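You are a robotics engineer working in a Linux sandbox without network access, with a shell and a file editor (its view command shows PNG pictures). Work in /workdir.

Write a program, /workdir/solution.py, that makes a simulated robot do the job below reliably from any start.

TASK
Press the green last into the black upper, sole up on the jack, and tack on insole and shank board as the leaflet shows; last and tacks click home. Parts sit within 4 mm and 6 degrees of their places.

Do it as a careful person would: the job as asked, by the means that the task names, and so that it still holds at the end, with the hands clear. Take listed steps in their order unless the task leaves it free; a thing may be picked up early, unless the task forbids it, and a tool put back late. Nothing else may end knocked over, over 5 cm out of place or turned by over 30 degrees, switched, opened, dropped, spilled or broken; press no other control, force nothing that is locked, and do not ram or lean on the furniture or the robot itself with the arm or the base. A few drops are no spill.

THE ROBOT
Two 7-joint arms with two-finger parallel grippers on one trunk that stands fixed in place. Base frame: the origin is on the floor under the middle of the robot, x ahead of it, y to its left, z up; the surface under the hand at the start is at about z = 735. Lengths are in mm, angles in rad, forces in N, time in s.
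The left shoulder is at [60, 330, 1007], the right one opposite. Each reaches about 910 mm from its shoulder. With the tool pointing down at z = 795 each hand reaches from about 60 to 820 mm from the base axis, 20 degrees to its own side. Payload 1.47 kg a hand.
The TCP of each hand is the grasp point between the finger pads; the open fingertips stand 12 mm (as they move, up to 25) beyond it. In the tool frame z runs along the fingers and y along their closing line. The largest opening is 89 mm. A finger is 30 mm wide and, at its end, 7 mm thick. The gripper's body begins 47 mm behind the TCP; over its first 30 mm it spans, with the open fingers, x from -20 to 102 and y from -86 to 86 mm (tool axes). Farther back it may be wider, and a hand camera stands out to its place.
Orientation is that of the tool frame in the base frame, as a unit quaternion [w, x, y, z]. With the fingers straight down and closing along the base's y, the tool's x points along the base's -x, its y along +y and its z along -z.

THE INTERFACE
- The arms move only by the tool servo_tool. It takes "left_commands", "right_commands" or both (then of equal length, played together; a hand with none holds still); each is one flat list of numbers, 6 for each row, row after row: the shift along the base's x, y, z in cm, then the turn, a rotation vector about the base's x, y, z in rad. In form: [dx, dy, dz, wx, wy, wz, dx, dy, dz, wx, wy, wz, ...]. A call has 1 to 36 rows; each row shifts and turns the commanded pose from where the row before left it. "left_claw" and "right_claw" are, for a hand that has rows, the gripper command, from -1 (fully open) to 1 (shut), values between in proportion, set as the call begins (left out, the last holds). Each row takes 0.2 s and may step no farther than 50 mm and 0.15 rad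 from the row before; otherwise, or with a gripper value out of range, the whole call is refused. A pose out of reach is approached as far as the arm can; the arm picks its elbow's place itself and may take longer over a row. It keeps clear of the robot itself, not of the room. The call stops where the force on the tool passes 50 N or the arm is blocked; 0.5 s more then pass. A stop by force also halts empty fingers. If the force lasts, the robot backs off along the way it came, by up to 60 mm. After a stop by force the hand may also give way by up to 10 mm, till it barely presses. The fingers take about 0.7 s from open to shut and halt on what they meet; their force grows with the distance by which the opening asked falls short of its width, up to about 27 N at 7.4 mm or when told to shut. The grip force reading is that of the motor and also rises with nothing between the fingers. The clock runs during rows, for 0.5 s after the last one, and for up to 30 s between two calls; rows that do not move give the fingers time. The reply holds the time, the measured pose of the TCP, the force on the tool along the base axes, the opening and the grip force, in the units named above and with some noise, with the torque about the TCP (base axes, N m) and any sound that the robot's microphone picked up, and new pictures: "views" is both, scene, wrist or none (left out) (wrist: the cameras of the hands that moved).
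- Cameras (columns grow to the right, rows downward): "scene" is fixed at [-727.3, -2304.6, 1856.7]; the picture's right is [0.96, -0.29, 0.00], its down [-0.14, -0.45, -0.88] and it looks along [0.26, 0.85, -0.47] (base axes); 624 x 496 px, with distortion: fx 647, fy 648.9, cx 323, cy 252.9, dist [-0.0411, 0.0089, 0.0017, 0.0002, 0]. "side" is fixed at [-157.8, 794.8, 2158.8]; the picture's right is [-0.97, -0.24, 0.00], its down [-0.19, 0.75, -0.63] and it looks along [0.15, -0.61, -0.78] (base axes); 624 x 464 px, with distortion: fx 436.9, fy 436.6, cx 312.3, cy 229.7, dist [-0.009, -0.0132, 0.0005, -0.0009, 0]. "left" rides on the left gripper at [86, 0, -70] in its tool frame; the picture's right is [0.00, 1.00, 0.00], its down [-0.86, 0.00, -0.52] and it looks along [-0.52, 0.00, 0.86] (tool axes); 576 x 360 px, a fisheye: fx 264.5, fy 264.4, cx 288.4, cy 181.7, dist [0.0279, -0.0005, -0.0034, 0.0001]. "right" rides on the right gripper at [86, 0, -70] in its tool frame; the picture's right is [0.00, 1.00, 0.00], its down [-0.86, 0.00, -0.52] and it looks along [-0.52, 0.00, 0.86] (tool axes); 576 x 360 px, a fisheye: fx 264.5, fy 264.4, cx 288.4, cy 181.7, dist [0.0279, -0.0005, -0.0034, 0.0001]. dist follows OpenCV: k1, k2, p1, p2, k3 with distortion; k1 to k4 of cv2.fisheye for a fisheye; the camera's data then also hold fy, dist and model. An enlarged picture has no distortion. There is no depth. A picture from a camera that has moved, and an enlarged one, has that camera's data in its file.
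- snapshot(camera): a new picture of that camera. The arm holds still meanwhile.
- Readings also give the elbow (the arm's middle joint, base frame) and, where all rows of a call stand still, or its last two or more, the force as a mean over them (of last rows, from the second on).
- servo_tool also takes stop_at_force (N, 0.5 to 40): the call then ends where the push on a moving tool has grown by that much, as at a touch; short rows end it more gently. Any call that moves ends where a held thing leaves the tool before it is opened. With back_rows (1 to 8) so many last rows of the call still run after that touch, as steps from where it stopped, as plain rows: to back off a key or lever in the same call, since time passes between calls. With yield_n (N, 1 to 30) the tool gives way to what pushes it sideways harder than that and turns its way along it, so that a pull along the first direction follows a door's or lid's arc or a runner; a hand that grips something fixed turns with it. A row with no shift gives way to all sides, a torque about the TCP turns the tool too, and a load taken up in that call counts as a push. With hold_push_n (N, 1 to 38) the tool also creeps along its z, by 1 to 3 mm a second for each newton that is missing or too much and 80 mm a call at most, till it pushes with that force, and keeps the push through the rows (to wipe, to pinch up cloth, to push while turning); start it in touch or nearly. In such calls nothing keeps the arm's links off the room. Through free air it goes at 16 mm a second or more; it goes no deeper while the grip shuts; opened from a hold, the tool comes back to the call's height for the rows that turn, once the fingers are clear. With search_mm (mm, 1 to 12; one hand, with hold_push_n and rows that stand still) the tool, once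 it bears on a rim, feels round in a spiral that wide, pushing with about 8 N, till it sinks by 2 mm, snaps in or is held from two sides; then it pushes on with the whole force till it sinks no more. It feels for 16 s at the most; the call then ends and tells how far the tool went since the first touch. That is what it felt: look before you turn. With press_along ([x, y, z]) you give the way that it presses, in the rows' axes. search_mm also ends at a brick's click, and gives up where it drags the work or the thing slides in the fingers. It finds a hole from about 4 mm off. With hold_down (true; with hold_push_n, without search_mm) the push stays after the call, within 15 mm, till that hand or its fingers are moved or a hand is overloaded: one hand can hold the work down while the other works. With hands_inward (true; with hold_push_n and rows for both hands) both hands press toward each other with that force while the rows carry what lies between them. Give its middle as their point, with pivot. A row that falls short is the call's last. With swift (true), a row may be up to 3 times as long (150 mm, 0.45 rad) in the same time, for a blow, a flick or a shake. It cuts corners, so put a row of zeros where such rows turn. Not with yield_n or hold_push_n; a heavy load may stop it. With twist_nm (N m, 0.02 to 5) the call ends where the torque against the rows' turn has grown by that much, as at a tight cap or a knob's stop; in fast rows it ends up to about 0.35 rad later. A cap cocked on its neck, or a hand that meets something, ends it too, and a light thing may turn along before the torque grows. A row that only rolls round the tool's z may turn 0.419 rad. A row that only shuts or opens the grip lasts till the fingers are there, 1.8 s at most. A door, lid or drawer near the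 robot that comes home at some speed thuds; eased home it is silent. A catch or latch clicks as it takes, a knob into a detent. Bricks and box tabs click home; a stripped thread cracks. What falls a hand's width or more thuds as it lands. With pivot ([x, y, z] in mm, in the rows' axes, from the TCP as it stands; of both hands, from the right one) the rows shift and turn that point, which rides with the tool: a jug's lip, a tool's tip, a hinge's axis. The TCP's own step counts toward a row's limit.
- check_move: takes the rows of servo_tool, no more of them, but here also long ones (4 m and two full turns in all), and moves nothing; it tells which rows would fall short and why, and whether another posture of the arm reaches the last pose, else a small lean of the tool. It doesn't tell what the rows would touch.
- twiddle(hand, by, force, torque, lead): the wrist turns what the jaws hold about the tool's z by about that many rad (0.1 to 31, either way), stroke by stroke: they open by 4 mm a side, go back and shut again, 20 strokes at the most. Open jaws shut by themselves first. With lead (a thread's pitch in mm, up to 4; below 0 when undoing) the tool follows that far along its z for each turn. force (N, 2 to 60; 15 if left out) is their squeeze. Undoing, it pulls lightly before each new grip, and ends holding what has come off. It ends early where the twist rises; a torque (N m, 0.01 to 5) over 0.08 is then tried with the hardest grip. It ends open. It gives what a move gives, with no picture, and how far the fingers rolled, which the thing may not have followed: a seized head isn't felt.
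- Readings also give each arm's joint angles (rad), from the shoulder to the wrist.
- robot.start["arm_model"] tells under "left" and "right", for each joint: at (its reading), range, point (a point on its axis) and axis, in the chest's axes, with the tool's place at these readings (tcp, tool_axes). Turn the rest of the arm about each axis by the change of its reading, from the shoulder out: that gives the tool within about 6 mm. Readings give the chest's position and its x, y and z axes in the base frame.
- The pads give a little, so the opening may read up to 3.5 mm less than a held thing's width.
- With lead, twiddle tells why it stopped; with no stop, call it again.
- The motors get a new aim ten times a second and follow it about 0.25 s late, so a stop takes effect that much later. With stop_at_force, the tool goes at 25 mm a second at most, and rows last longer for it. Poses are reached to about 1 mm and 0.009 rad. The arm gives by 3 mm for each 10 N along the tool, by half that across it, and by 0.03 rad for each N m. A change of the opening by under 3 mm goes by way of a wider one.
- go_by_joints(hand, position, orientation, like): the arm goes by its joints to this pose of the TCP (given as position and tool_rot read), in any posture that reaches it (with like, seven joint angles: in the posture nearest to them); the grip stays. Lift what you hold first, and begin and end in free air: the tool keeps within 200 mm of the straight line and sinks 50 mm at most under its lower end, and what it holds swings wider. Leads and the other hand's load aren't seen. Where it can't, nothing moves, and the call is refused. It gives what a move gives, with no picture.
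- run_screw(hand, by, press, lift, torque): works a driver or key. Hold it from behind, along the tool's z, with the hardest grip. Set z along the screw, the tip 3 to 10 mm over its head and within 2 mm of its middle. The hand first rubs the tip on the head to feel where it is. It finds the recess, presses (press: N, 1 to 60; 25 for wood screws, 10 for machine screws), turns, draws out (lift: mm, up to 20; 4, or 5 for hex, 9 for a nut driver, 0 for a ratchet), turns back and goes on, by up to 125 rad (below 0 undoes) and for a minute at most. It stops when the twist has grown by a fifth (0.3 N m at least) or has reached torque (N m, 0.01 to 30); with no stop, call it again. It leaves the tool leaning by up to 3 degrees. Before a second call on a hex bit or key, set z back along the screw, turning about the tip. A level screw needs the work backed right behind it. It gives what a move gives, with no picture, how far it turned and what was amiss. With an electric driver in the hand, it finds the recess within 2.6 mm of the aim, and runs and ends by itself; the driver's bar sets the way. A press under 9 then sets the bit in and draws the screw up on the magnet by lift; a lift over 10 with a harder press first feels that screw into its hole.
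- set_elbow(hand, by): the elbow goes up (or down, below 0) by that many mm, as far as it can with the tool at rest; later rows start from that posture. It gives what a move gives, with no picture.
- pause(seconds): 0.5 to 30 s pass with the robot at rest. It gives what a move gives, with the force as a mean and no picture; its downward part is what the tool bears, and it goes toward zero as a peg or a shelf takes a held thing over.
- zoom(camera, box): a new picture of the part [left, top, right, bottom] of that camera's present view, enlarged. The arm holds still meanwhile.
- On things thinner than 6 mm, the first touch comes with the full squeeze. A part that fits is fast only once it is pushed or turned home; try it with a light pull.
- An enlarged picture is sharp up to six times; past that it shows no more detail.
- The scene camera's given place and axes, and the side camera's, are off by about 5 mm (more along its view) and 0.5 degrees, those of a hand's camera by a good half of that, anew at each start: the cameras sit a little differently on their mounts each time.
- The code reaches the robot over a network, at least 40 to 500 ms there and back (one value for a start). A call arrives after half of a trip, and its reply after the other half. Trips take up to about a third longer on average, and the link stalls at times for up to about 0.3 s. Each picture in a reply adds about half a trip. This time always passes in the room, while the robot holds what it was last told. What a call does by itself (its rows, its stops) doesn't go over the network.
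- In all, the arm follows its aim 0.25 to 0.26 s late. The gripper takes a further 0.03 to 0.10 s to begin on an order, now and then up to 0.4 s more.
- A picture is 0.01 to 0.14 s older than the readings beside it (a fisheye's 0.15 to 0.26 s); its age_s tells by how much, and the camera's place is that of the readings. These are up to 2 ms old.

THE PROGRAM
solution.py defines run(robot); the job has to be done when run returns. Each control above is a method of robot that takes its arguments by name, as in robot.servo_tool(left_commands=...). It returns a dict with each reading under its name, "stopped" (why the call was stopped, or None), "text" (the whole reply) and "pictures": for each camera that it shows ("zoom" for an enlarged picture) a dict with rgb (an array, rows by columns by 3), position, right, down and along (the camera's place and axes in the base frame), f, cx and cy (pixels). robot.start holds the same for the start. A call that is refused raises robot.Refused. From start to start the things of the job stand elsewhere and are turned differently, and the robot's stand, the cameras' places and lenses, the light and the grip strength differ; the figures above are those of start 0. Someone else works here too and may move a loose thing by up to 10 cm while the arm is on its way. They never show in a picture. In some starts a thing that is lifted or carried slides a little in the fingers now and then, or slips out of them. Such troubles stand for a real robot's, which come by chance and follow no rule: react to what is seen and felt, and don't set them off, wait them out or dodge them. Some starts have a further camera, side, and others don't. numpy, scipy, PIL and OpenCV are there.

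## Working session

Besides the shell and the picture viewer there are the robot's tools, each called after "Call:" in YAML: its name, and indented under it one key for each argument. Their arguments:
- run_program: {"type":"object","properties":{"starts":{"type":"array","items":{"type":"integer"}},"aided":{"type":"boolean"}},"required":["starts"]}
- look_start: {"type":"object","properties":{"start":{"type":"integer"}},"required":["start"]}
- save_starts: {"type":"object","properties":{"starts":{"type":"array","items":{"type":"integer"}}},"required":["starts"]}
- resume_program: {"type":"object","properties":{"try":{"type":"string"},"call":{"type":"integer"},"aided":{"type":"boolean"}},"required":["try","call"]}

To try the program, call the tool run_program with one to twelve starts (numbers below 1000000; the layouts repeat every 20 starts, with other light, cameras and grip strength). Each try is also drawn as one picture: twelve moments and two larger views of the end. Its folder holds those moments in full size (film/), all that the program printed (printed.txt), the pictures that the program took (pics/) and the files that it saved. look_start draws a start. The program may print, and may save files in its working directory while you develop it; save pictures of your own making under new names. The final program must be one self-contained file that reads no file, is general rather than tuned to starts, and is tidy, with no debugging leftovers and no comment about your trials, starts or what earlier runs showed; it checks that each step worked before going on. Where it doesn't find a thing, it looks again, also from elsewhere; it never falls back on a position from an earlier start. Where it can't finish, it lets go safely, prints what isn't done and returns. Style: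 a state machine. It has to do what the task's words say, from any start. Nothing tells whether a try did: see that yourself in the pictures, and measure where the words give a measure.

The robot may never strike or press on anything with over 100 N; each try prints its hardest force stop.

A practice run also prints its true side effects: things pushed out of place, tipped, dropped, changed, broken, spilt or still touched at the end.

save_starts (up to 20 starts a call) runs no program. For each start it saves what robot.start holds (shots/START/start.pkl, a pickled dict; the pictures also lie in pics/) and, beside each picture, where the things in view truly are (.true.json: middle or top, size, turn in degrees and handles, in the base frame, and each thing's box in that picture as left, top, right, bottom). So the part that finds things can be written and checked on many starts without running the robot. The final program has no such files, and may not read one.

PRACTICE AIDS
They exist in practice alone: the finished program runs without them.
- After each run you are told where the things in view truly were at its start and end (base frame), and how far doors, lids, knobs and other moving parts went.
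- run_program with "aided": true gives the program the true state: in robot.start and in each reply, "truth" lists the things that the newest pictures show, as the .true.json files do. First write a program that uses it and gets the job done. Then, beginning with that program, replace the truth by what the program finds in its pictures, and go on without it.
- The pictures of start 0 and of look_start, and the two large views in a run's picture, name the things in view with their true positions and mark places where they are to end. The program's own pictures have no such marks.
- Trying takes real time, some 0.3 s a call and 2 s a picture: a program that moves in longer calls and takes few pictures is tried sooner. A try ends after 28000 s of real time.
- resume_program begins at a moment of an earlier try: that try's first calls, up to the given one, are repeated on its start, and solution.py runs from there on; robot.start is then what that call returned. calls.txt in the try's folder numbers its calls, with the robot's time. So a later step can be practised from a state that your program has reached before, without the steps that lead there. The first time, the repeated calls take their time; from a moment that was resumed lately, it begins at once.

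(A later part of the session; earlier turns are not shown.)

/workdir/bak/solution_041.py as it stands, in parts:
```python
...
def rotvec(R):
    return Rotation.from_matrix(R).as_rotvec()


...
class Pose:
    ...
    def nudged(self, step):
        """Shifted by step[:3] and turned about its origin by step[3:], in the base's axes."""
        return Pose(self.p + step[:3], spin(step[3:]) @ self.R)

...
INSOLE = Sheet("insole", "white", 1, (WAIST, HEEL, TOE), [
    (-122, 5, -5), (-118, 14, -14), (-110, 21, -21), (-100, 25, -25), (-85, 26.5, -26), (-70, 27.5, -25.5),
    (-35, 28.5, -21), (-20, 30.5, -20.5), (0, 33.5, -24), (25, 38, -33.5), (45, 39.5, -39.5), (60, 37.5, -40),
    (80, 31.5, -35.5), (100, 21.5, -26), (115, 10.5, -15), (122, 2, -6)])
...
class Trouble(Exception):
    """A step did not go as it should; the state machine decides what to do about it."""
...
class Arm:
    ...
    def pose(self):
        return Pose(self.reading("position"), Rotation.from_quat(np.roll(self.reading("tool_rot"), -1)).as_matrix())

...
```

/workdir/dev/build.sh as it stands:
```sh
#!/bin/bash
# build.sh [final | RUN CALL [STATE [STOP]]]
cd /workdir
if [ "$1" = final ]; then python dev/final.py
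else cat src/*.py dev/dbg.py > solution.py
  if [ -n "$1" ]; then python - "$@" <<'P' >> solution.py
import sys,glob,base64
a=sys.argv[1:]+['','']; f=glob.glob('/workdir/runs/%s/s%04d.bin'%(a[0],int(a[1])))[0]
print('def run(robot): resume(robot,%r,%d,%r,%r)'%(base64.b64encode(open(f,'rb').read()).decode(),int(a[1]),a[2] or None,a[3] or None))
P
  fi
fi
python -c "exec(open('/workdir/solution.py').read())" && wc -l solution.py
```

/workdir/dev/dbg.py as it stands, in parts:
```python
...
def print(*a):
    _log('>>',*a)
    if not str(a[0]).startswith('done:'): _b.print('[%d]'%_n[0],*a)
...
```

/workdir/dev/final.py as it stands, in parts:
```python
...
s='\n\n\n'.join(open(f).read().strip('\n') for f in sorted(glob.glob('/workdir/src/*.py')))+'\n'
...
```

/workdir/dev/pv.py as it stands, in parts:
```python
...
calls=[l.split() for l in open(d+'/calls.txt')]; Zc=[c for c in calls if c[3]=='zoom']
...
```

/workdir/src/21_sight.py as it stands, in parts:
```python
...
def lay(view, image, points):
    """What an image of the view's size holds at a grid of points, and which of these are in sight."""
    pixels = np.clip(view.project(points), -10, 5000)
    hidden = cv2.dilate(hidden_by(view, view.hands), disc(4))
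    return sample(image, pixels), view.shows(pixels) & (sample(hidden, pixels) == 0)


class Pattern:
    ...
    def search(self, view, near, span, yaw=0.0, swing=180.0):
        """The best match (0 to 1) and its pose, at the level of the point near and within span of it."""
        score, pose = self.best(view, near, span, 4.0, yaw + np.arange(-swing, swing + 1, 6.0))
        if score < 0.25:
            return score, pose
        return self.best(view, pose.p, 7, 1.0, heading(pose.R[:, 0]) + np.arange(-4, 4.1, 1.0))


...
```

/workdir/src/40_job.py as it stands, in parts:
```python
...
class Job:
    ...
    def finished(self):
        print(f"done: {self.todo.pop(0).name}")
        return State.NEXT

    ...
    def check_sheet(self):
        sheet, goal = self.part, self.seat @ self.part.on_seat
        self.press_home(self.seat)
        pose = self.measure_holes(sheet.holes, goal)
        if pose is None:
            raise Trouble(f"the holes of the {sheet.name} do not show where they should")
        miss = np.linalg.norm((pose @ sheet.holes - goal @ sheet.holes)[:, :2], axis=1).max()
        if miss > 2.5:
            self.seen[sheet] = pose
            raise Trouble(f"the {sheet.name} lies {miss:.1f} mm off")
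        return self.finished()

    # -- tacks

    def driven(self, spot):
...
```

```bash
cd /workdir && python - <<'P'
L=[l.split() for l in open('runs/041_start316/calls.txt')]
t=0;out=[]
for n,tt,_,c in L:
    tt=float(tt)
    if c=='servo_tool': out.append('%s:S%.1f'%(n,tt-t))
    elif c=='zoom': out.append('z')
    elif c=='go_by_joints': out.append('J')
    t=tt
print(' '.join(out))
P
cat dev/pv.py
```

```text
J J J z J z J z J J z J z J z J J z J J z J z J z J z J z J z J z J J z J z J z J z J z J z J z J J z J z J z J z 83:S3.8 z 86:S1.8 87:S1.0 88:S2.2 89:S1.0 90:S1.4 J z J z J J z J z J z J J z J z J z J J z J z J z J z 130:S3.8 z 133:S1.9 134:S0.9 135:S2.0 136:S1.3 137:S4.3 J z J z J 145:S4.0 146:S1.7 147:S1.0 148:S2.0 J 150:S4.3 J z J z 157:S2.1 158:S0.8 159:S5.7 160:S0.9 161:S1.8 J J z J z J z J z J z J z 181:S3.8 z 184:S1.8 185:S1.0 186:S2.5 187:S2.8 188:S1.0 189:S1.4 J z J z J J z J z J J J z J z J z J J z J z J z J J z J z J z J J z 238:S3.7 z 241:S1.8 242:S1.0 243:S2.6 244:S1.2 245:S4.7 J z J z J 253:S4.0 254:S1.6 255:S1.2 256:S2.0 J 258:S4.6 J z J z 265:S1.7 266:S0.7 267:S0.8 268:S0.8 269:S4.7 270:S1.2 271:S1.7 J 273:S1.4 274:S0.8 275:S3.3 276:S1.8 277:S1.4 J z J z J J z J z 291:S1.3 J 293:S2.5 z 296:S2.2 297:S0.8 298:S0.8 299:S0.7 300:S1.7 301:S1.2 302:S2.0 303:S2.2 J 305:S1.0 z z z 310:S1.0 311:S0.7 312:S0.8 313:S0.8 z z z 318:S0.9 319:S0.8 320:S0.8 z z z 325:S0.8 z z z 330:S0.8 331:S1.0 332:S0.9 333:S1.2 334:S1.0 J z J J z J J J z J z J z J J z J z J z J J z J z 370:S1.5 J J 373:S2.6 z 376:S2.0 377:S0.8 378:S0.8 379:S0.8 380:S1.6 381:S1.2 382:S2.0 383:S1.0 J 385:S2.0 J z J z J z J J z J z J z J J z J z 412:S1.5 J 414:S2.6 z 417:S2.0 418:S0.8 419:S1.5 420:S1.2 421:S2.0 422:S3.0 J 424:S1.0 z z z 429:S1.0 430:S0.8 431:S0.9 432:S0.8 z z z 437:S0.9 438:S0.8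 439:S0.7 z z z 444:S1.3 445:S1.0 446:S1.2 447:S1.0 J z J J z J J z z J z 463:S1.5 J 465:S1.2 466:S0.7 467:S0.8 468:S0.8 z 471:S2.9 472:S1.0 473:S1.2 474:S2.0 475:S3.8 476:S1.2 J 478:S1.8 z z 482:S1.0 483:S0.8 484:S0.8 z z 488:S3.2 489:S1.0 490:S1.8 491:S1.2 492:S1.1 J J z z J z 501:S3.5 J 503:S1.2 504:S0.8 505:S3.3 506:S0.7 507:S1.2 508:S1.3 509:S1.2 510:S1.2 511:S1.0 512:S2.3 513:S0.8 514:S0.9 515:S2.0 516:S1.2 J z z J z 524:S2.5 J 526:S1.2 527:S0.7 528:S0.8 529:S0.8 z 532:S3.0 533:S0.8 534:S1.0 535:S1.2 536:S1.9 537:S8.2 538:S3.6 539:S1.1 J J 542:S2.0 z z 546:S1.1 547:S0.8 548:S0.8 549:S0.8 z z 553:S3.2 554:S1.0 555:S1.3 556:S1.2 557:S1.2 J J J z z J z J 568:S1.4 J 570:S1.1 571:S0.8 572:S0.8 573:S0.8 z 576:S3.4 577:S0.8 578:S0.9 579:S1.2 580:S2.1 581:S5.1 582:S1.2 J 584:S1.8 z z 588:S1.0 589:S1.5 590:S1.6 z z 594:S3.3 595:S1.0 596:S1.8 597:S1.1 598:S1.4 J J z J z J
# pv.py RUN_startN a b cols scale : the program's own pictures (final builds)
exec(open('/workdir/dev/base.py').read())
d='/workdir/runs/'+sys.argv[1]; a,b,cols=map(int,sys.argv[2:5])
calls=[l.split() for l in open(d+'/calls.txt')]; Zc=[c for c in calls if c[3]=='zoom']
F=sorted(glob.glob(d+'/pics/*zoom*.png')); ims=[]
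for c,f in zip(Zc,F):
    if a<=int(c[0])<=b:
        j=json.load(open(f[:-3]+'json')); im=cv2.resize(cv2.imread(f)[...,::-1],None,fx=float(sys.argv[5]),fy=float(sys.argv[5]),interpolation=cv2.INTER_AREA)
        ims.append(lab(gam(im),c[0])); print(c[0],c[1],np.round(j['position']),np.round(j['along'],1),end=' | ')
grid(ims,cols)
```

```bash
cd /workdir && cat > solution.py <<'P'
def run(robot):
    print(robot.start["stopped"], robot.start["left_wrist_force"], robot.start["right_wrist_force"])
P
```

```text
(no output)
```

Call:
resume_program:
  try: "041_start316"
  call: 280

```text
start 316: the program ran to its end; ended at 480 s after 0 calls; force stops 0; side effects: none; picture: runs/043_start316/film.png
truly, at the start (base frame, mm): moulded upper middle [424.0, 250.0, 773.0], turned 1.0 degrees; punched insole middle [393.0, -25.0, 750.0], turned 0.0 degrees; shank board middle [339.0, -115.0, 750.0], turned 0.0 degrees; tack-holed last middle [386.0, 362.0, 777.0], turned 1.0 degrees; insole tack middle [337.0, -187.0, 741.0], turned 91.0 degrees; insole tack middle [385.0, -213.0, 757.0], turned 91.0 degrees; insole tack middle [514.0, -200.0, 741.0], turned -70.0 degrees; cork filler middle [435.0, -288.0, 751.0], turned 0.0 degrees; tack block middle [385.0, -213.0, 746.0], turned -89.0 degrees; steel shank strip middle [310.0, -288.0, 750.0], turned 0.0 degrees; tan lift middle [424.0, -375.0, 752.0], turned 0.0 degrees; ribbed heel tip middle [348.0, -375.0, 753.0], turned -90.0 degrees; dark lift middle [502.0, -375.0, 752.0], turned 0.0 degrees; soling parts board middle [385.0, -390.0, 742.0], turned -90.0 degrees; chestnut lift middle [270.0, -375.0, 752.0], turned 0.0 degrees; insole rest middle [393.0, -60.0, 742.0], turned -90.0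 degrees
truly, at the end (base frame, mm): moulded upper middle [409.0, 105.0, 820.0], turned 0.0 degrees; punched insole middle [393.0, -25.0, 750.0], turned 0.0 degrees; shank board middle [339.0, -115.0, 750.0], turned 0.0 degrees; tack-holed last middle [409.0, 105.0, 817.0], turned 0.0 degrees; insole tack middle [337.0, -187.0, 741.0], turned 91.0 degrees; insole tack middle [385.0, -213.0, 757.0], turned 91.0 degrees; insole tack middle [514.0, -200.0, 741.0], turned -70.0 degrees; insole rest middle [393.0, -60.0, 742.0], turned -90.0 degrees; lasting leaflet middle [680.0, 23.0, 868.0], turned -92.0 degrees; tack block middle [385.0, -213.0, 746.0], turned -89.0 degrees
None [0.6, 0.1, 0.0] [0.4, -0.4, 0.1]
```

```bash
cd /workdir && python dev/pv.py 041_start316 448 575 7 0.3
```

```text
450 697.3 [ 400.  105. 1084.] [ 0.  0. -1.] | 454 703.7 [ 401.  305. 1034.] [-0.  -0.8 -0.6] | 458 709.7 [ 386. -211.  974.] [ 0.  0. -1.] | 459 710.0 [ 386. -211.  974.] [ 0.  0. -1.] | 462 712.7 [ 304. -295.  942.] [ 0.4  0.4 -0.9] | 470 722.0 [ 473. -212.  880.] [-0.5 -0.  -0.9] | 480 743.1 [490.  76. 985.] [-0.5  0.2 -0.9] | 481 743.3 [394. 287. 982.] [ 0.1 -0.9 -0.5] | 486 747.0 [492.  77. 982.] [-0.5  0.2 -0.9] | 487 747.2 [394. 287. 982.] [ 0.1 -0.9 -0.5] | 496 762.3 [ 346. -187.  974.] [-0.  0. -1.] | 497 762.6 [ 346. -187.  974.] [-0.  0. -1.] | 500 766.6 [ 460. -186.  943.] [-0.5 -0.  -0.9] | 519 794.5 [ 275. -208.  970.] [ 0. -0. -1.] | 520 794.8 [ 275. -208.  970.] [ 0. -0. -1.] | 523 797.8 [ 193. -291.  939.] [ 0.4  0.4 -0.9] | 531 808.2 [ 370. -210.  855.] [-0.5  0.  -0.9] | 544 837.8 [314.  21. 994.] [ 0.   0.8 -0.5] | 545 837.9 [149. 183. 982.] [ 0.8 -0.4 -0.5] | 551 842.5 [317.  22. 996.] [-0.   0.8 -0.5] | 552 842.6 [149. 183. 982.] [ 0.8 -0.4 -0.5] | 562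 859.5 [ 506. -203.  974.] [ 0.  0. -1.] | 563 859.9 [ 506. -203.  974.] [ 0.  0. -1.] | 566 862.7 [ 506. -318.  943.] [ 0.   0.5 -0.9] | 575 876.6 [ 417. -237.  858.] [ 0.5  0.2 -0.9] | 
```

View /workdir/tmp/m.png

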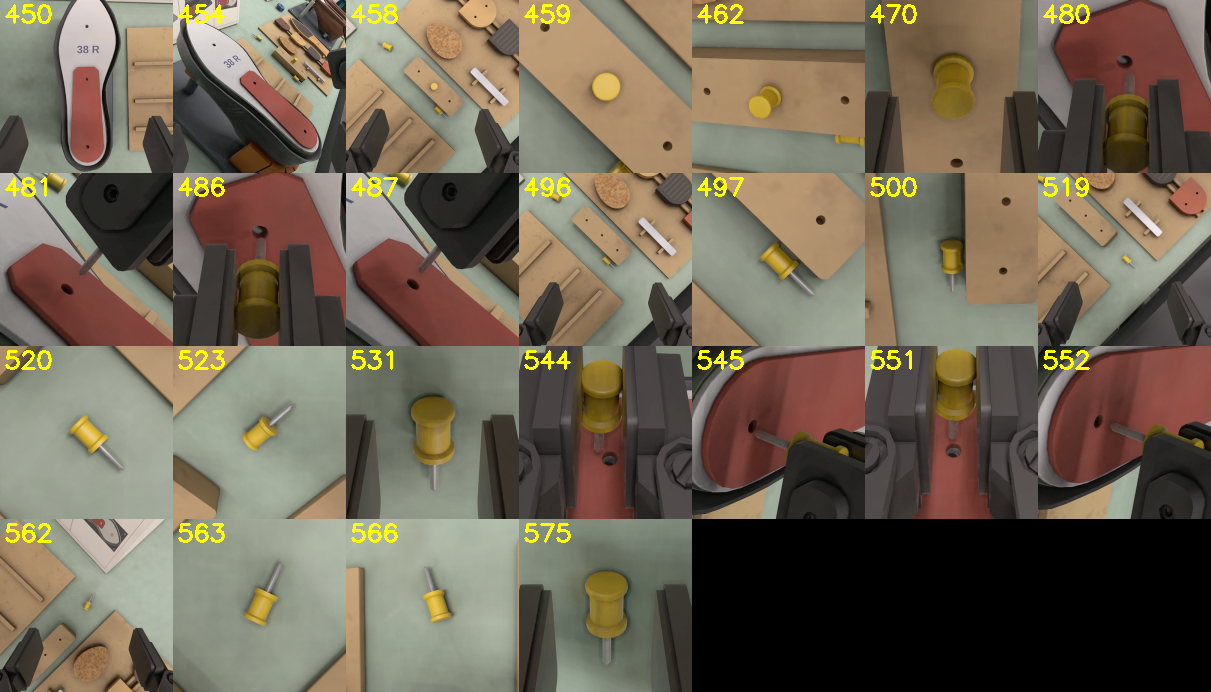

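Call:
resume_program:
  try: "041_start316"
  call: 507

```text
start 316: the program ran to its end; ended at 777 s after 0 calls; force stops 0; side effects: wl tack1 is still touched; picture: runs/044_start316/film.png
truly, at the start (base frame, mm): moulded upper middle [424.0, 250.0, 773.0], turned 1.0 degrees; punched insole middle [393.0, -25.0, 750.0], turned 0.0 degrees; shank board middle [339.0, -115.0, 750.0], turned 0.0 degrees; tack-holed last middle [386.0, 362.0, 777.0], turned 1.0 degrees; insole tack middle [337.0, -187.0, 741.0], turned 91.0 degrees; insole tack middle [385.0, -213.0, 757.0], turned 91.0 degrees; insole tack middle [514.0, -200.0, 741.0], turned -70.0 degrees; cork filler middle [435.0, -288.0, 751.0], turned 0.0 degrees; tack block middle [385.0, -213.0, 746.0], turned -89.0 degrees; steel shank strip middle [310.0, -288.0, 750.0], turned 0.0 degrees; tan lift middle [424.0, -375.0, 752.0], turned 0.0 degrees; ribbed heel tip middle [348.0, -375.0, 753.0], turned -90.0 degrees; dark lift middle [502.0, -375.0, 752.0], turned 0.0 degrees; soling parts board middle [385.0, -390.0, 742.0], turned -90.0 degrees; chestnut lift middle [270.0, -375.0, 752.0], turned 0.0 degrees; insole rest middle [393.0, -60.0, 742.0], turned -90.0 degrees
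truly, at the end (base frame, mm): moulded upper middle [409.0, 105.0, 820.0], turned 0.0 degrees; punched insole middle [411.0, 105.0, 861.0], turned 0.0 degrees; shank board middle [375.0, 107.0, 864.0], turned 1.0 degrees; tack-holed last middle [409.0, 105.0, 817.0], turned 0.0 degrees; insole tack middle [338.0, -187.0, 741.0], turned 91.0 degrees; insole tack middle [396.0, 116.0, 872.0], turned 45.0 degrees; insole tack middle [514.0, -200.0, 741.0], turned -70.0 degrees; tack block middle [385.0, -214.0, 746.0], turned -89.0 degrees; steel shank strip middle [310.0, -288.0, 750.0], turned 0.0 degrees; insole rest middle [394.0, -65.0, 742.0], turned -89.0 degrees; cork filler middle [435.0, -288.0, 751.0], turned 0.0 degrees; ribbed heel tip middle [348.0, -375.0, 753.0], turned -90.0 degrees; chestnut lift middle [270.0, -375.0, 752.0], turned 0.0 degrees; tan lift middle [424.0, -375.0, 752.0], turned 0.0 degrees; soling parts board middle [385.0, -390.0, 742.0], turned -90.0 degrees; dark lift middle [502.0, -375.0, 752.0], turned 0.0 degrees
None [-0.3, -0.2, -0.5] [-0.5, 1.1, 1.7]
```

```bash
cd /workdir && grep -h "^   \[[0-9]*\] stopped" runs/0[34]*/log.txt | sed 's/\[[0-9]*\]//; s/[0-9.]\+/N/g' | sort | uniq -c | sort -rn | head -20; grep -n "passed\|limit" runs/0[34]*/log.txt | cut -c1-200 | head -20; echo; sed -n '/^4[0-9][0-9] t/,$p' runs/042_start325/log.txt | cut -c1-170 | head -120
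```

```text
     17     stopped in row N (right hand): the held thing left the tool; the commanded pose is now the measured one
     10     stopped in row N (left hand): the held thing left the tool; the commanded pose is now the measured one
      7     stopped in row N (left hand): the held thing left the tool; the commanded pose is now the measured one heard: thud
      5     stopped in row N (right hand): the held thing left the tool; the commanded pose is now the measured one heard: thud
      4     stopped in row N (right hand): the force on the tool passed its limit at N N (the readings are from after the stop); th
      1     stopped in row N (left hand): the held thing left the tool; the commanded pose is now the measured one heard: thud, thud
      1     stopped in row N (left hand): the force on the tool passed its limit at N N (the readings are from after the stop); the
      1     stopped (left hand): the held thing left the tool; the commanded pose is now the measured one
      1     stopped (left hand): the arm was blocked (hand on something outside); the commanded pose is now the measured one
runs/030_start1/log.txt:91:   [319] stopped in row 4 (right hand): the force on the tool passed its limit at 58 N (the readings are from after the stop); th
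runs/030_start1/log.txt:93:>> PICK_SHEET: the right arm did not get where it should (stopped in row 4 (right hand): the force on the tool passed its limit at 58 N (the readings are from after the stop
runs/030_start1/log.txt:97:   [353] stopped in row 4 (right hand): the force on the tool passed its limit at 70 N (the readings are from after the stop); th
runs/030_start1/log.txt:99:>> PICK_SHEET: the right arm did not get where it should (stopped in row 4 (right hand): the force on the tool passed its limit at 70 N (the readings are from after the stop
runs/030_start13/log.txt:66:   [232] stopped in row 4 (right hand): the force on the tool passed its limit at 74 N (the readings are from after the stop); th
runs/030_start13/log.txt:68:>> PICK_SHEET: the right arm did not get where it should (stopped in row 4 (right hand): the force on the tool passed its limit at 74 N (the readings are from after the sto
runs/030_start13/log.txt:72:   [266] stopped in row 4 (right hand): the force on the tool passed its limit at 74 N (the readings are from after the stop); th
runs/030_start13/log.txt:74:>> PICK_SHEET: the right arm did not get where it should (stopped in row 4 (right hand): the force on the tool passed its limit at 74 N (the readings are from after the sto
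runs/036_start31/log.txt:22:   [89] stopped in row 1 (left hand): the force on the tool passed its limit at 50 N (the readings are from after the stop); the

409 t667 DRIVE_TACK heel tack
   [411] carried in 2 calls [-0.0, 0.2, -0.3, 2.5, 1.3, 1.7, -2.7] room 56
   [417] fit_held_tack tip [414.1 154.3 874.1] in tool [-34.6   1.   20. ] askew 2.4
   [417] triangulate [414.7 155.  865.7]
   [423] fit_held_tack tip [414.8 156.3 872.3] in tool [-34.6   1.4  19.5] askew 2.0
   [423] triangulate [414.6 154.8 865.9]
   [429] fit_held_tack tip [415.1 155.7 872.6] in tool [-34.6   1.5  20.1] askew 1.8
   [429] triangulate [414.7 154.9 865.7]
   [430] touch [415.7 176.  898.1]
   [433] touch [417.5 175.5 898. ]
   [436] touch [417.4 176.6 898.1]
   [441] touch [418.3 174.6 899.6]
   [447] touch [415.2 176.5 900.7]
   [452] touch [417.  174.4 897.8]
   [456] touch [415.7 174.3 897.9]
>> DRIVE_TACK: the pin does not find its hole
458 t720 RECOVER heel tack
460 t725 MOVE_TACK heel tack
   [463] carried in 2 calls [-0.1, -0.5, 0.2, 2.5, 0.1, 1.1, 1.6] room 95
   [465] touch [372.6 274.9 760.2]
468 t748 FIND_TACK heel tack
   [476] fit_tack head [371.8 265.4 742.7] az -88 el -0
476 t764 PICK_TACK heel tack
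   [483] touch [370.9 273.5 760.3]
   [485] take left [370.9 273.4 760.2] gap 12.3 asked 0.0
487 t779 DRIVE_TACK heel tack
   [489] carried in 2 calls [-0.1, 0.2, -0.2, 2.5, 1.3, 1.7, -2.7] room 56
   [495] fit_held_tack tip [414.5 153.  874.1] in tool [-32.3   1.   19.7] askew 3.4
   [495] triangulate [415.2 155.1 865.7]
   [502] fit_held_tack tip [415.8 156.3 871.2] in tool [-32.6   0.4  18.3] askew 1.0
   [502] triangulate [415.  155.1 865.8]
   [508] fit_held_tack tip [415.2 154.3 872. ] in tool [-32.7   0.8  19.3] askew 1.8
   [508] triangulate [415.1 155.3 865.5]
   [512] fit_held_tack tip [415.3 155.3 871. ] in tool [-32.7   1.   19.7] askew 2.0
   [512] triangulate [415.1 155.3 865.5]
   [513] touch [415.8 174.7 896.5]
   [518] touch [417.  175.6 896.5]
   [523] touch [415.  175.9 896.6]
   [529] touch [417.6 173.8 897.6]
   [535] touch [414.2 173.6 896.5]
   [539] touch [416.4 172.9 891.6]
   [544] touch [415.4 173.6 883.2] heard: snap
547 t846 PRESS_TACK heel tack
>> done: heel tack
548 t848 FIND_TACK toe tack
   [557] fit_tack head [ 459.7 -149.   765.1] az -180 el -90
557 t863 PICK_TACK toe tack
   [567] take left [ 460.  -148.7  784.2] gap 11.9 asked 0.0
569 t884 DRIVE_TACK toe tack
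   [570] carried in 1 calls [0.3, 0.3, 0.0, 1.7, 0.0, 1.2, 0.7] room 53
   [576] fit_held_tack None
>> DRIVE_TACK: the pin or its hole cannot be made out
576 t896 RECOVER toe tack
578 t901 MOVE_TACK toe tack
   [583] carried in 1 calls [0.7, 1.0, 0.1, 1.0, -0.1, 1.2, 0.8] room 24
   [585] touch [ 564.3 -148.5  778.9]
588 t916 FIND_TACK toe tack
   [596] fit_tack head [ 592.7 -155.3  741.4] az 166 el -0
596 t926 PICK_TACK toe tack
   [605] touch [ 602.4 -157.6  760.4]
   [607] take right [ 602.5 -157.6  760.5] gap 12.3 asked 0.0
609 t947 DRIVE_TACK toe tack
   [610] stopped in row 30 (right hand): the held thing left the tool; the commanded pose is now the measured one heard: thud
>> DRIVE_TACK: the right arm was stopped on its way (stopped in row 30 (right hand): the held thing left the tool; the commanded pose is now the measured one)
610 t954 RECOVER toe tack
612 t956 FIND_TACK toe tack
   [642] fit_tack head [502.4 -22.4 747.5] az -132 el -1
642 t997 PICK_TACK toe tack
   [650] touch [508.5 -15.5 766.1]
   [652] take right [508.4 -15.5 766.1] gap 12.5 asked 0.0
654 t1016 DRIVE_TACK toe tack
   [655] carried in 1 calls [-0.3, 1.1, 1.1, 1.7, 1.2, 0.6, -2.4] room 51
   [661] fit_held_tack tip [585.3 155.6 869.6] in tool [-33.1   0.5  19.5] askew 1.7
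   [661] triangulate [585.8 156.5 861.8]
   [662] touch [585.1 137.4 880.4] heard: snap
665 t1037 PRESS_TACK toe tack
>> done: toe tack
666 t1038 INSPECT 
>> 4 of 4 clicks heard, 3 tacks seen in their places
```

```bash
cd /workdir && sed -n 10,36p runs/036_start31/log.txt | cut -c1-200; echo ......; sed -n '/PRESS_LAST/,/^409 t/p' runs/042_start325/log.txt | cut -c1-190
```

```text
   [63] go_by_joints was refused: it found no way there; nothing moved [0.96, 0.81, 0.14, 1.23, -0.89, 1.16, 1.1] [0.99, 0.84, 0.12, 1.17, -0.81, 1.21, 1.19]
   [63] go_by_joints was refused: it found no way there; nothing moved [0.96, 0.81, 0.14, 1.23, -0.89, 1.16, 1.1] [1.03, 0.86, 0.1, 1.12, -0.74, 1.26, 1.28]
   [63] go_by_joints was refused: it found no way there; nothing moved [0.96, 0.81, 0.14, 1.23, -0.89, 1.16, 1.1] [0.99, 0.84, 0.12, 1.17, -0.81, 1.21, 1.19]
   [64] go_by_joints was refused: it found no way there; nothing moved [0.97, 0.83, 0.15, 1.19, -0.86, 1.19, 1.15] [0.99, 0.84, 0.12, 1.17, -0.81, 1.21, 1.19]
   [74] fit_mount n[21, 14] [ 2.2  1.4 -4.2] r[ 0.   0.2 -0.1] miss 0.14
74 t177 FIND_TACK clearing of the jack
>> done: clearing of the jack
74 t177 PICK_SHOE upper
   [84] fit_shape 0.92 mid [542.5 144.1 772. ] [541.9 143.2 735.3] r[-0.3 -0.4 -2.3]
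   [84] fit_shape 0.34 mid [546.1 154.6 765.2] [536.6 125.1 745.4] r[ 27.   83.4 155.5]
   [84] fit_shape 0.92 mid [542.4 144.  772. ] [541.8 143.3 735.2] r[ 0.1 -0.5 -2.3]
   [87] fit_shape 0.90 mid [542.7 144.2 772. ] [542.2 143.3 735.3] r[-0.3 -0.4 -2.4]
   [89] stopped in row 1 (left hand): the force on the tool passed its limit at 50 N (the readings are from after the stop); the
   [89] take left [514.3 140.2 811.8] gap 0.1 asked 0.0
   truth moulded upper [543.0, 143.0, 773.0] -2.0 180
>> PICK_SHOE: the left hand did not get hold of the upper
89 t219 RECOVER upper
91 t223 CHECK_JACK upper
   [98] fit_shape 0.29 mid [553.7   2.2 824.2] [556.6   3.8 860.8] r[-1.3  5.8 -0.1]
   [98] fit_shape 0.30 mid [579.9  -1.5 831.1] [581.8  -1.2 867.8] r[ 0.6  4.1 -3.4]
   [98] fit_shape 0.31 mid [544.7   2.5 824.7] [547.9   3.6 861.4] r[-0.6  6.3 -0.2]
   [98] fit_shape 0.18 mid [560.9  22.4 833.6] [560.1  24.2 870.3] r[-1.5 -0.  -3.3]
   [98] fit_shape 0.31 mid [555.8  -6.6 833.8] [552.5  -9.1 870.3] r[ 4.8 -4.   3.5]
   truth moulded upper [468.0, 144.0, 773.0] -8.0 180
98 t235 PICK_SHOE upper
   [128] fit_shape 0.90 mid [468.2 144.6 771.7] [467.5 143.4 734.9] r[-0.7 -0.3 -7.9]
   [128] fit_shape 0.41 mid [466.1 137.1 726.5] [464.6 149.3 761.2] r[-18.   -2.4  -6.2]
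......
193 t343 PRESS_LAST last
   [197] touch [462.5 156.7 883.5] heard: snap
   [206] fit_holes n6 [510.3 156.  859.9] r[0.  0.5 0.1] miss [0.2 0.4 0.3 0.3 0.1 0.2]
>> done: last
   truth tack-holed last [509.0, 156.0, 817.0] 0.0 0
206 t362 PICK_SHEET insole
   [214] fit_holes n6 [500.3  19.9 751.4] r[ 0.   0.2 -0.3] miss [0.  0.1 0.1 0.  0.1 0.1]
   [222] take right [446.8  20.9 768.5] gap 53.9 asked 47.8
   truth punched insole [500.0, 20.0, 750.0] 0.0 0
224 t392 LAY_SHEET insole
   [225] stopped in row 8 (right hand): the held thing left the tool; the commanded pose is now the measured one
>> LAY_SHEET: the right arm was stopped on its way (stopped in row 8 (right hand): the held thing left the tool; the commanded pose is now the measured one)
225 t394 RECOVER insole
226 t395 PICK_SHEET insole
   [254] fit_holes n6 [465.5  57.7 750.9] r[-0.3 -3.  -9.8] miss [0.  0.1 0.  0.  0.1 0. ]
   truth punched insole [466.0, 57.0, 750.0] -9.0 18
254 t438 SLIDE_SHEET insole
   [258] touch [457.9  44.  776.7]
261 t456 PICK_SHEET insole
   [267] fit_holes n6 [466.   19.3 751.6] r[ 0.   0.2 -8.9] miss [0.1 0.  0.  0.1 0.1 0.1]
   [277] take right [414.9  30.8 771.4] gap 53.9 asked 47.8
   truth punched insole [466.0, 19.0, 750.0] -9.0 0
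279 t483 LAY_SHEET insole
   [286] fit_holes n5 [510.6 154.8 879.5] r[ 0.2  0.1 -3.2] miss [0.1 0.  0.  0.1 0. ]
   [291] fit_holes n5 [510.3 155.6 866.9] r[ 0.   0.3 -0. ] miss [0.1 0.2 0.1 0.2 0.1]
295 t498 CHECK_SHEET insole
   [301] fit_holes n6 [511.  154.3 862.1] r[0.  0.7 0.5] miss [0.1 0.1 0.2 0.2 0.1 0.1]
>> done: insole
   truth punched insole [511.0, 154.0, 861.0] 1.0 0
301 t502 PICK_SHEET shank board
   [309] fit_holes n4 [496.4 -70.4 751.4] r[ 0.   0.  -2.7] miss [0.1 0.1 0.1 0. ]
   [317] take right [443.8 -67.6 769.6] gap 44.0 asked 39.0
   truth shank board [447.0, -68.0, 750.0] -2.0 0
319 t534 LAY_SHEET shank board
   [327] fit_holes n4 [510.7 156.9 883. ] r[0.1 0.7 0.5] miss [0.1 0.1 0.  0.4]
   [335] fit_holes n4 [510.  155.5 869.5] r[-0.1  0.4 -0.1] miss [0.1 0.1 0.1 0.6]
339 t552 CHECK_SHEET shank board
   [346] fit_holes n4 [510.1 155.9 865.8] r[0.  0.6 0.2] miss [0.1 0.1 0.1 0.2]
>> done: shank board
   truth shank board [460.0, 156.0, 864.0] 0.0 0
346 t560 FIND_TACK waist tack
   [356] fit_tack head [677.2 -94.1 740.9] az 175 el -2
356 t575 PICK_TACK waist tack
   [366] touch [685.7 -95.7 760. ]
   [368] take right [685.6 -95.6 760. ] gap 12.4 asked 0.0
370 t597 DRIVE_TACK waist tack
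   [372] carried in 2 calls [-0.5, 1.2, 1.4, 2.0, 1.2, 0.4, -2.6] room 53
   [378] fit_held_tack tip [509.8 154.  867.5] in tool [-37.9  -0.3  18. ] askew 2.5
   [378] triangulate [510.2 155.7 865.9]
   [383] fit_held_tack tip [510.7 155.9 871.5] in tool [-38.3   0.3  17.9] askew 2.5
   [383] triangulate [509.8 155.8 866. ]
   [384] touch [510.6 139.5 889.1] heard: snap
387 t626 PRESS_TACK waist tack
>> done: waist tack
388 t628 FIND_TACK heel tack
   [397] fit_tack head [324.5  67.  741.4] az 45 el 0
397 t645 PICK_TACK heel tack
   [405] touch [317.9  59.9 760.3]
   [407] take left [317.9  59.9 760.3] gap 12.5 asked 0.0
409 t667 DRIVE_TACK heel tack
```

```bash
cd /workdir && cat src/23_parts.py src/22d_hand.py src/38_grips.py
```

```text
# ---------------------------------------------------------------- the parts

BENCH = 735.0
RAILS = 14.0  # the height of the rails on which the sheets are laid out
THICK = 3.0
LEAN = 0.7  # of the leaflets, mm back for each mm up


def rectangle(x, y):
    return [(x[0], y[0]), (x[1], y[0]), (x[1], y[1]), (x[0], y[1])]


class Sheet:
    """The insole or the shank board. Its frame is on the upper face, at the waist hole, with x to the toe."""

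    GRIP = -53.0  # between two rails

    def __init__(self, name, colour, layer, holes, edges):
        self.name, self.holes, self.on_seat = name, np.outer(holes, X), Pose(layer * THICK * Z)
        x, left, right = np.array(edges, float).T
        self.outline = np.r_[np.c_[x, left], np.c_[x, right][::-1]]
        self.pattern = Pattern(((colour,), 0, [self.outline]))
        self.points = np.c_[self.outline, np.zeros(len(self.outline))]
        left, right = (np.interp(self.GRIP - 15, x, side) for side in (left, right))
        self.width = left - right
        self.grip = Pose([self.GRIP, (left + right) / 2, tip_reach(self.width) - THICK - 2.5], DOWNWARD)


HEEL, WAIST, TOE = -95.0, 0.0, 75.0
INSOLE = Sheet("insole", "white", 1, (WAIST, HEEL, TOE), [
    (-122, 5, -5), (-118, 14, -14), (-110, 21, -21), (-100, 25, -25), (-85, 26.5, -26), (-70, 27.5, -25.5),
    (-35, 28.5, -21), (-20, 30.5, -20.5), (0, 33.5, -24), (25, 38, -33.5), (45, 39.5, -39.5), (60, 37.5, -40),
    (80, 31.5, -35.5), (100, 21.5, -26), (115, 10.5, -15), (122, 2, -6)])
SHANK = Sheet("shank board", "red", 2, (WAIST, HEEL), [
    (-116, 4, -4), (-110, 16, -16), (-103, 21, -21), (-94, 23.3, -23.3), (10, 18, -18), (17.5, 12, -12)])


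class Shoe:
    """The upper or the last. Its frame is that of its shape."""

    def __init__(self, name, paints, solid, ankle, sole):
        self.name, self.paints, self.solid = name, paints, solid
        self.points = solid.corners[::3].reshape(-1, 3)
        self.pattern = Pattern((paints, 30, [np.r_[solid.corners[:, 1, :2], solid.corners[::-1, -2, :2]]]))
        ends = [Pose(R=turn(Z, end)) for end in (0, 180)]
        self.sole_grips = [Pose(sole, turn(Y, lean)) @ Pose(-20 * Z) @ end
                           for end in ends for lean in (0, 12, 24, 36, -15)]
        self.other_grips = [grip @ end for end in ends for grip in (
            ankle @ Pose(R=DOWNWARD), Pose([24, 10, 32], turn(X, 90)), Pose([24, -14, 32], turn(X, -90)))]

    def resting(self, place, yaw, roll):
        """Its pose on the bench; the roll is 0 with the sole up and 180 with the sole down."""
        R = turn(Z, yaw) @ turn(X, roll) @ DOWNWARD
        middle = R @ self.solid.middle
        return Pose([place[0] - middle[0], place[1] - middle[1], BENCH - (self.points @ R[2]).min()], R)

    def blocks(self, pose):
        z = self.points[:, 2]
        layers = [self.points[(low < z) & (z < high)] for low, high in ((-9, 45), (30, 65), (50, 99))]
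        return [Block(pose, *np.transpose([points.min(0), points.max(0)])) for points in layers]


# A shoe is taken by the ankle or across the instep to be turned over, and by the sole to be put on the jack.
# On the heavy last the fingers lean, so that their lower corners pinch it over its centre of mass.
UPPER = Shoe("upper", ("black", "dark"), UPPER_SHAPE, ankle=Pose([-35, -2, 62]), sole=(-15, -3, 25))
LAST = Shoe("last", ("green",), LAST_SHAPE, ankle=Pose([-27, 0, 61], turn(Y, 12)), sole=(-24, -1, 21.5))

LAST_HOLES = np.array([[WAIST, 0, -2.3], [HEEL, 0, 0.4], [TOE, 0, -0.4]])  # in the frame of the insole's underside

# The jack's frame is under the middle of its plate, with x from the heel cup to the toe pad.
PLATE = 12.0
CUP = [(-45, 39), (-90, 39), (-116, 28), (-127, 11), (-127, -11), (-116, -28), (-90, -39), (-45, -39)]
JACK = Pattern(
    (("steel", "orange"), PLATE, [rectangle((-138, 138), (-54, 54))]),
    (("orange",), 77, [rectangle((72, 91), (-25, 25)),
                       CUP + [(-45, -26), (-85, -26), (-103, -14), (-103, 14), (-85, 26), (-45, 26)]]))
SHOE_ON_JACK = Pose([4, 0.5, 124], DOWNWARD)
SEAT_ON_JACK = Pose([7, 1, 125.4])


def jack_blocks(jack):
    """The jack, and the bounds behind it and beyond the bench's end that keep the arms off the walls."""
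    cup = cv2.fillPoly(np.zeros((301, 301), np.uint8), [np.array(CUP)[:, ::-1] + 150], 1)
    wide = (-2000, 2000)
    return {"plate": [Block(jack, (-138, 138), (-54, 54), (0, PLATE))],
            "bounds": [Block(Pose(jack.p), (430, 2000), wide, wide), Block(Pose(jack.p), wide, (700, 2000), wide)],
            "jack": [Block(jack, (70, 93), (-26, 26), (0, 81)), Prism(jack, cv2.dilate(cup, disc(1)) > 0, 1.0, 78)]}


# A tack's frame is under its head, with x along the pin.
HEAD, PIN, FLANGE = 16.2, 16.6, 6.05
SPOOL = lathe((-HEAD, -15.6, -14, -13.2, -3, -2.2, 0), (5.4, FLANGE, FLANGE, 4.9, 4.9, FLANGE, FLANGE))


class Tack:
    """One of the three tacks, by the hole that it goes into."""

    points = np.vstack([SPOOL.corners[::5, ::2].reshape(-1, 3), np.outer(np.linspace(0, PIN, 6), X)])

    def __init__(self, name, x, sheets):
        self.name, self.hole = name, np.array([x, 0, sheets * THICK])


TACKS = (Tack("waist tack", WAIST, 2), Tack("heel tack", HEEL, 2), Tack("toe tack", TOE, 1))


# ---------------------------------------------------------------- the gripper

OPEN = 89.0
CAMERA_TILT = 31.15
CAMERA = Pose([86, 0, -69], turn(Y, -CAMERA_TILT) @ turn(Z, 90))


def box(x, y, z):
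    return np.array(list(itertools.product(x, y, z)), float)


def tip_reach(gap):
    """How far the fingertips stand beyond the TCP: the fingers swing forward on their links as they close."""
    return float(np.sqrt(55**2 - (gap / 2 - 9) ** 2) - 29.7)


def hand_solids(gap):
    """The gripper as boxes in the tool frame."""
    tip, half = tip_reach(gap), gap / 2
    solids = [box((-22, 22), (-52, 52), (-80, -47)), box((-40, 40), (-52, 52), (-150, -80))]
    for s in (1, -1):
        solids += [box((-15.5, 15.5), (s * half, s * (half + 7)), (tip - 40, tip)),
                   box((-10, 10), (s * half, s * (half + 13)), (tip - 42, tip - 8)),
                   box((-13, 13), (s * half, s * (half + 27)), (tip - 58, tip - 36)),
                   np.vstack([box((-13, 13), (s * half, s * (half + 36)), (tip - 50,)),
                              box((-13, 13), (s * 15, s * 62), (-80,))])]
    return solids + [box((-58, -30), (-20, 20), (-125, -72)), box((74, 108), (-16, 16), (-98, -60)),
                     np.vstack([box((74, 88), (-8, 8), (-86,)), box((25, 42), (-8, 8), (-125,))])]


def in_the_way(gap):
    """What the hand's own camera sees of it: the fingers and the front of the body."""
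    return hand_solids(gap)[2:10] + [box((-20, 48), (-75, 75), (-47,))]


def surface_points(solids, spacing=9.0):
    """Points along all lines between the corners of each solid."""
    points = []
    for corners in solids:
        for a, b in itertools.combinations(corners, 2):
            points.append(np.linspace(a, b, int(np.linalg.norm(b - a) / spacing) + 2))
    points = np.concatenate(points)
    return points[np.unique(np.round(points / 3), axis=0, return_index=True)[1]]


@functools.lru_cache(maxsize=None)
def hand_points(gap):
    return surface_points(hand_solids(gap))


# ---------------------------------------------------------------- ways to get at a tack

Grip = collections.namedtuple("Grip", "part held source")  # the part's pose in the tool frame, and where it was taken
Way = collections.namedtuple("Way", "cost tool opening width ready")  # from a ready grip the tack can be driven


def stands(tack):
    return tack.R[2, 0] < -0.9


def lying_grip(tack, floor, twist, lean, along, lift):
    """A grip on a lying tack: the tool's pose, the width between its pads, and how high their edge passes the head.

    The pads are twisted from the tack's length and lean onto one corner, which is lifted so far off the floor.
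    The head's middle is so far along them.
    """
    R, reach = turn(Z, heading(-tack.R[:, 0]) + twist) @ turn(Y, lean) @ DOWNWARD, tip_reach(2 * FLANGE)
    middle = np.r_[(tack @ SPOOL.middle)[:2], floor + FLANGE]
    edge = FLANGE + (15 * abs(R[2, 0]) + along * R[2, 0] + lift - FLANGE) / -R[2, 2]
    tool = Pose(middle - R @ [along, 0, reach + edge - FLANGE], R)
    x, y, z = (tool.inv @ tack @ Tack.points).T
    y = np.r_[0, y[(np.abs(x) < 17) & (z < reach + 4)]]
    return tool @ Pose((y.max() + y.min()) / 2 * Y), np.ptp(y), edge


def tack_ways(tack, floor):
    """The grips on a tack that stands in its block or lies on a floor of this height. Ready ones come first."""
    if stands(tack):
        place = tack.p + (2.5 + tip_reach(2 * FLANGE)) * Z
        for yaw in (0, 45, -45, 90, -90):
            yield Way(abs(yaw) / 90, Pose(place, turn(Z, yaw) @ DOWNWARD), 26, 12, True)
        return
    if abs(tack.R[2, 0]) < 0.17:
        yield from (Way(0, lying_grip(tack, floor, 0, 0, -9.4, 0.5)[0], opening, 12, True) for opening in (25, 20))
    for twist, lean, along, lift in itertools.product(
            range(0, 360, 10), (0, -12, 12, -22, 22, -33), (0, 5, -5, 9, -9, 12.5, -12.5), (0.5, 2.5, 4.5, 6.5)):
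        tool, width, edge = lying_grip(tack, floor, twist, lean, along, lift)
        askew = abs((twist + 90) % 180 - 90)
        cost = (np.interp(askew, (0, 30, 60, 90), (0, 2, 3, 2)) + abs(lean) / 30 + abs(along) / 30
                + np.interp(edge, (2.5, 5, 7), (0, 1.5, 5)) * np.interp(askew, (0, 90), (1, 0.3)))
        if edge < 7:
            yield from (Way(cost + (12 - spare) / 12, tool, width + spare, width, False) for spare in (12, 6))


def pin_down(held, azimuth):
    """The turn of the tool that points a held tack's pin down, with the hand's camera toward this azimuth."""
    R = frame(-Z, X) @ held.R.T
    return turn(Z, azimuth - heading(R @ (CAMERA.p - held.p))) @ R
```

```bash
cd /workdir && python - <<'P'
import glob,re,numpy as np
rows=[]
num=lambda s:[float(x) for x in re.findall(r'-?\d+\.?\d*',s)]
for f in sorted(glob.glob('runs/0[234]*/log.txt')):
    st=None; seat=None; R={}; touches={}; lay={}
    for l in open(f):
        m=re.match(r'\d+ t\d+ (\w+) ?(.*)',l)
        if m: st,part=m.group(1),m.group(2).strip(); continue
        m=re.search(r'fit_holes n\d+ \[(.*?)\] r\[(.*?)\]',l)
        if m:
            p,r=np.array(num(m.group(1))),num(m.group(2)); a=np.radians(r[2])
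            H=p[:2]+np.outer([0,-95,75],[np.cos(a),np.sin(a)])
            if st=='PRESS_LAST': seat=H
            if st=='LAY_SHEET' and seat is not None: lay[part]=(H-seat)
            if st=='CHECK_SHEET' and seat is not None: R[part]=(H-seat)
        if st=='DRIVE_TACK' and 'touch' in l: touches[part]=touches.get(part,0)+1
    if 'insole' in R and 'shank board' in R:
        rows.append((np.linalg.norm(R['insole'],axis=1).max(),np.linalg.norm(R['shank board'][:2],axis=1).max(),f[5:-8],R['insole'].round(1).tolist(),R['shank board'][:2].round(1).tolist(),list(touches.values())))
a=np.array([r[:2] for r in rows]); print(len(rows),np.percentile(a,[25,50,75,90,100],axis=0).T.round(1))
for r in sorted(rows,reverse=True):
    if r[0]>1.5 or r[1]>1.5 or max(r[5] or [0])>2: print('%.1f %.1f'%r[:2],*r[2:])
P
```

```text
64 [[0.6 0.8 1.2 1.5 2.5]
 [0.5 0.6 0.9 1.3 1.7]]
2.5 0.3 042_start325 [[0.7, -1.7], [0.7, -2.4], [0.7, -1.2]] [[-0.2, -0.1], [-0.2, -0.3]] [1, 14, 1]
2.4 0.3 025_start6 [[-1.2, 1.6], [-1.2, 0.9], [-1.2, 2.1]] [[-0.1, -0.3], [-0.1, 0.2]] []
2.3 0.5 036_start91 [[0.4, 1.6], [0.4, 0.8], [0.4, 2.3]] [[0.2, 0.2], [0.2, -0.5]] [1, 1, 1]
1.7 0.8 027_start7 [[-0.6, -1.1], [-0.6, -0.4], [-0.6, -1.6]] [[-0.7, -0.3], [-0.7, -0.3]] [2, 1, 1]
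1.6 0.8 025_start1 [[-0.4, -1.6], [-0.4, -1.6], [-0.4, -1.6]] [[-0.3, -0.7], [-0.3, -0.4]] [1, 1]
1.6 0.6 037_start206 [[-0.5, 1.4], [-0.5, 1.2], [-0.5, 1.5]] [[-0.4, 0.4], [-0.4, 0.4]] [1, 1, 1]
1.6 0.5 036_start112 [[0.1, 0.9], [0.1, 0.1], [0.1, 1.6]] [[-0.2, -0.1], [-0.2, -0.4]] [1, 1, 1]
1.3 1.7 037_start207 [[0.5, -1.2], [0.5, -1.2], [0.5, -1.2]] [[0.4, -1.5], [0.4, -1.7]] [1, 2, 1]
1.3 0.9 027_start10 [[0.2, 0.6], [0.2, 1.3], [0.2, 0.1]] [[-0.5, 0.8], [-0.5, 0.8]] [1, 1, 4]
1.2 0.9 032_start22 [[0.4, 0.3], [0.4, 1.1], [0.4, -0.4]] [[-0.7, -0.5], [-0.7, -0.3]] [1, 3, 1]
0.6 0.8 028_start0 [[0.3, -0.1], [0.3, 0.4], [0.3, -0.5]] [[-0.6, 0.1], [-0.6, 0.6]] [4, 1]
0.6 1.6 025_start2 [[-0.5, 0.1], [-0.5, 0.3], [-0.5, -0.0]] [[0.6, -0.5], [0.6, -1.5]] [3]
0.5 0.4 042_start316 [[0.4, 0.2], [0.4, 0.0], [0.4, 0.3]] [[0.4, -0.2], [0.4, -0.2]] [1, 1, 3]
0.4 1.5 027_start16 [[0.4, 0.0], [0.4, 0.2], [0.4, -0.1]] [[0.5, 0.8], [0.5, 1.5]] [1, 1, 1]
```

```bash
cd /workdir && python - <<'P'
p='src/40_job.py'; s=open(p).read()
a='''            raise Trouble(f"the {sheet.name} lies {miss:.1f} mm off")
        return self.finished()
'''
b='''            raise Trouble(f"the {sheet.name} lies {miss:.1f} mm off")
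        if sheet is INSOLE:  # the pins must pass its holes and those of the last, so what follows aims between them
            self.seat = self.seat.nudged(np.r_[pose.p - goal.p, rotvec(pose.R @ goal.R.T)] * [1, 1, 0, 0, 0, 1] / 2)
        return self.finished()
'''
assert s.count(a)==1; open(p,'w').write(s.replace(a,b))
P
dev/build.sh final; awk 'length>120' solution.py; diff solution.py bak/solution_041.py; sed -n 1,110p solution.py; grep -n -i "open(\|pickle\|truth\|debug\|trial\|start [0-9]" solution.py; python -m pyflakes solution.py 2>&1 | head
```

```text
2231 solution.py
1920,1921d1919
<         if sheet is INSOLE:  # the pins must pass its holes and those of the last, so what follows aims between them
<             self.seat = self.seat.nudged(np.r_[pose.p - goal.p, rotvec(pose.R @ goal.R.T)] * [1, 1, 0, 0, 0, 1] / 2)
"""Lasts a shoe: the upper goes sole up on the jack, the last into it, and insole and shank board are tacked on.

Everything is found with the two hand cameras. The work is a state machine, Job, at the end of the file.
"""

import collections
import contextlib
import enum
import functools
import itertools

import cv2
import numpy as np
from scipy import ndimage
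from scipy.interpolate import PchipInterpolator
from scipy.spatial import cKDTree
from scipy.spatial.distance import cdist
from scipy.spatial.transform import Rotation

# ---------------------------------------------------------------- geometry (mm, base frame)

X, Y, Z = np.eye(3)
DOWNWARD = np.diag([1.0, -1.0, -1.0])  # for a hand: fingers down, closing along y, the camera on the far side


def first(pair):
    return pair[0]


def unit(v):
    v = np.asarray(v, float)
    return v / np.maximum(np.linalg.norm(v, axis=-1, keepdims=True), 1e-12)


def spin(vector):
    return Rotation.from_rotvec(vector).as_matrix()


def turn(axis, degrees):
    return spin(np.radians(degrees) * unit(axis))


def rotvec(R):
    return Rotation.from_matrix(R).as_rotvec()


def angle(a, b):
    return float(np.degrees(np.arccos(np.clip(unit(a) @ unit(b), -1, 1))))


def heading(v):
    return float(np.degrees(np.arctan2(v[1], v[0])))


def frame(x, z):
    """The rotation with this z axis whose x axis is as near to x as can be."""
    z = unit(z)
    x = unit(x - z * (z @ x))
    return np.column_stack([x, np.cross(z, x), z])


class Pose:
    def __init__(self, p=(0, 0, 0), R=np.eye(3)):
        self.p, self.R = np.array(p, float), np.array(R, float)

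    def __matmul__(self, other):
        if isinstance(other, Pose):
            return Pose(self @ other.p, self.R @ other.R)
        return np.asarray(other, float) @ self.R.T + self.p

    @property
    def inv(self):
        return Pose(-self.R.T @ self.p, self.R.T)

    def shifted(self, by):
        return Pose(self.p + by, self.R)

    def nudged(self, step):
        """Shifted by step[:3] and turned about its origin by step[3:], in the base's axes."""
        return Pose(self.p + step[:3], spin(step[3:]) @ self.R)

    def off(self, other):
        """Distance (mm) and angle (degrees) to another pose."""
        return float(np.linalg.norm(self.p - other.p)), float(np.degrees(np.linalg.norm(rotvec(self.R @ other.R.T))))


class View:
    """A picture from a hand's camera.

    The mount is the correction to the place given for the camera; mat holds the tones that the mat usually has in it.
    """

    def __init__(self, picture, given, mount, mat=None, hands=()):
        self.rgb, self.mat, self.hands = np.asarray(picture["rgb"]), mat, list(hands)
        self.given, self.pose = given, given @ mount
        self.f = float(picture["f"])
        self.centre = np.array([picture["cx"], picture["cy"]], float)
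        self.fisheye = np.array(picture["dist"], float) if picture.get("model") == "fisheye" else None
        self.tones = None

    def _bend(self, theta):
        return theta * (1 + sum(k * theta ** (2 * i + 2) for i, k in enumerate(self.fisheye)))

    def project(self, points, pose=None):
        pose = pose or self.pose
        q = (np.asarray(points, float) - pose.p) @ pose.R
        if self.fisheye is None:
            return self.f * q[..., :2] / np.maximum(q[..., 2:], 1) + self.centre
        r = np.maximum(np.linalg.norm(q[..., :2], axis=-1, keepdims=True), 1e-9)
        return self.f * q[..., :2] / r * self._bend(np.minimum(np.arctan2(r, q[..., 2:]), 1.6)) + self.centre
python3.13: No module named pyflakes
```

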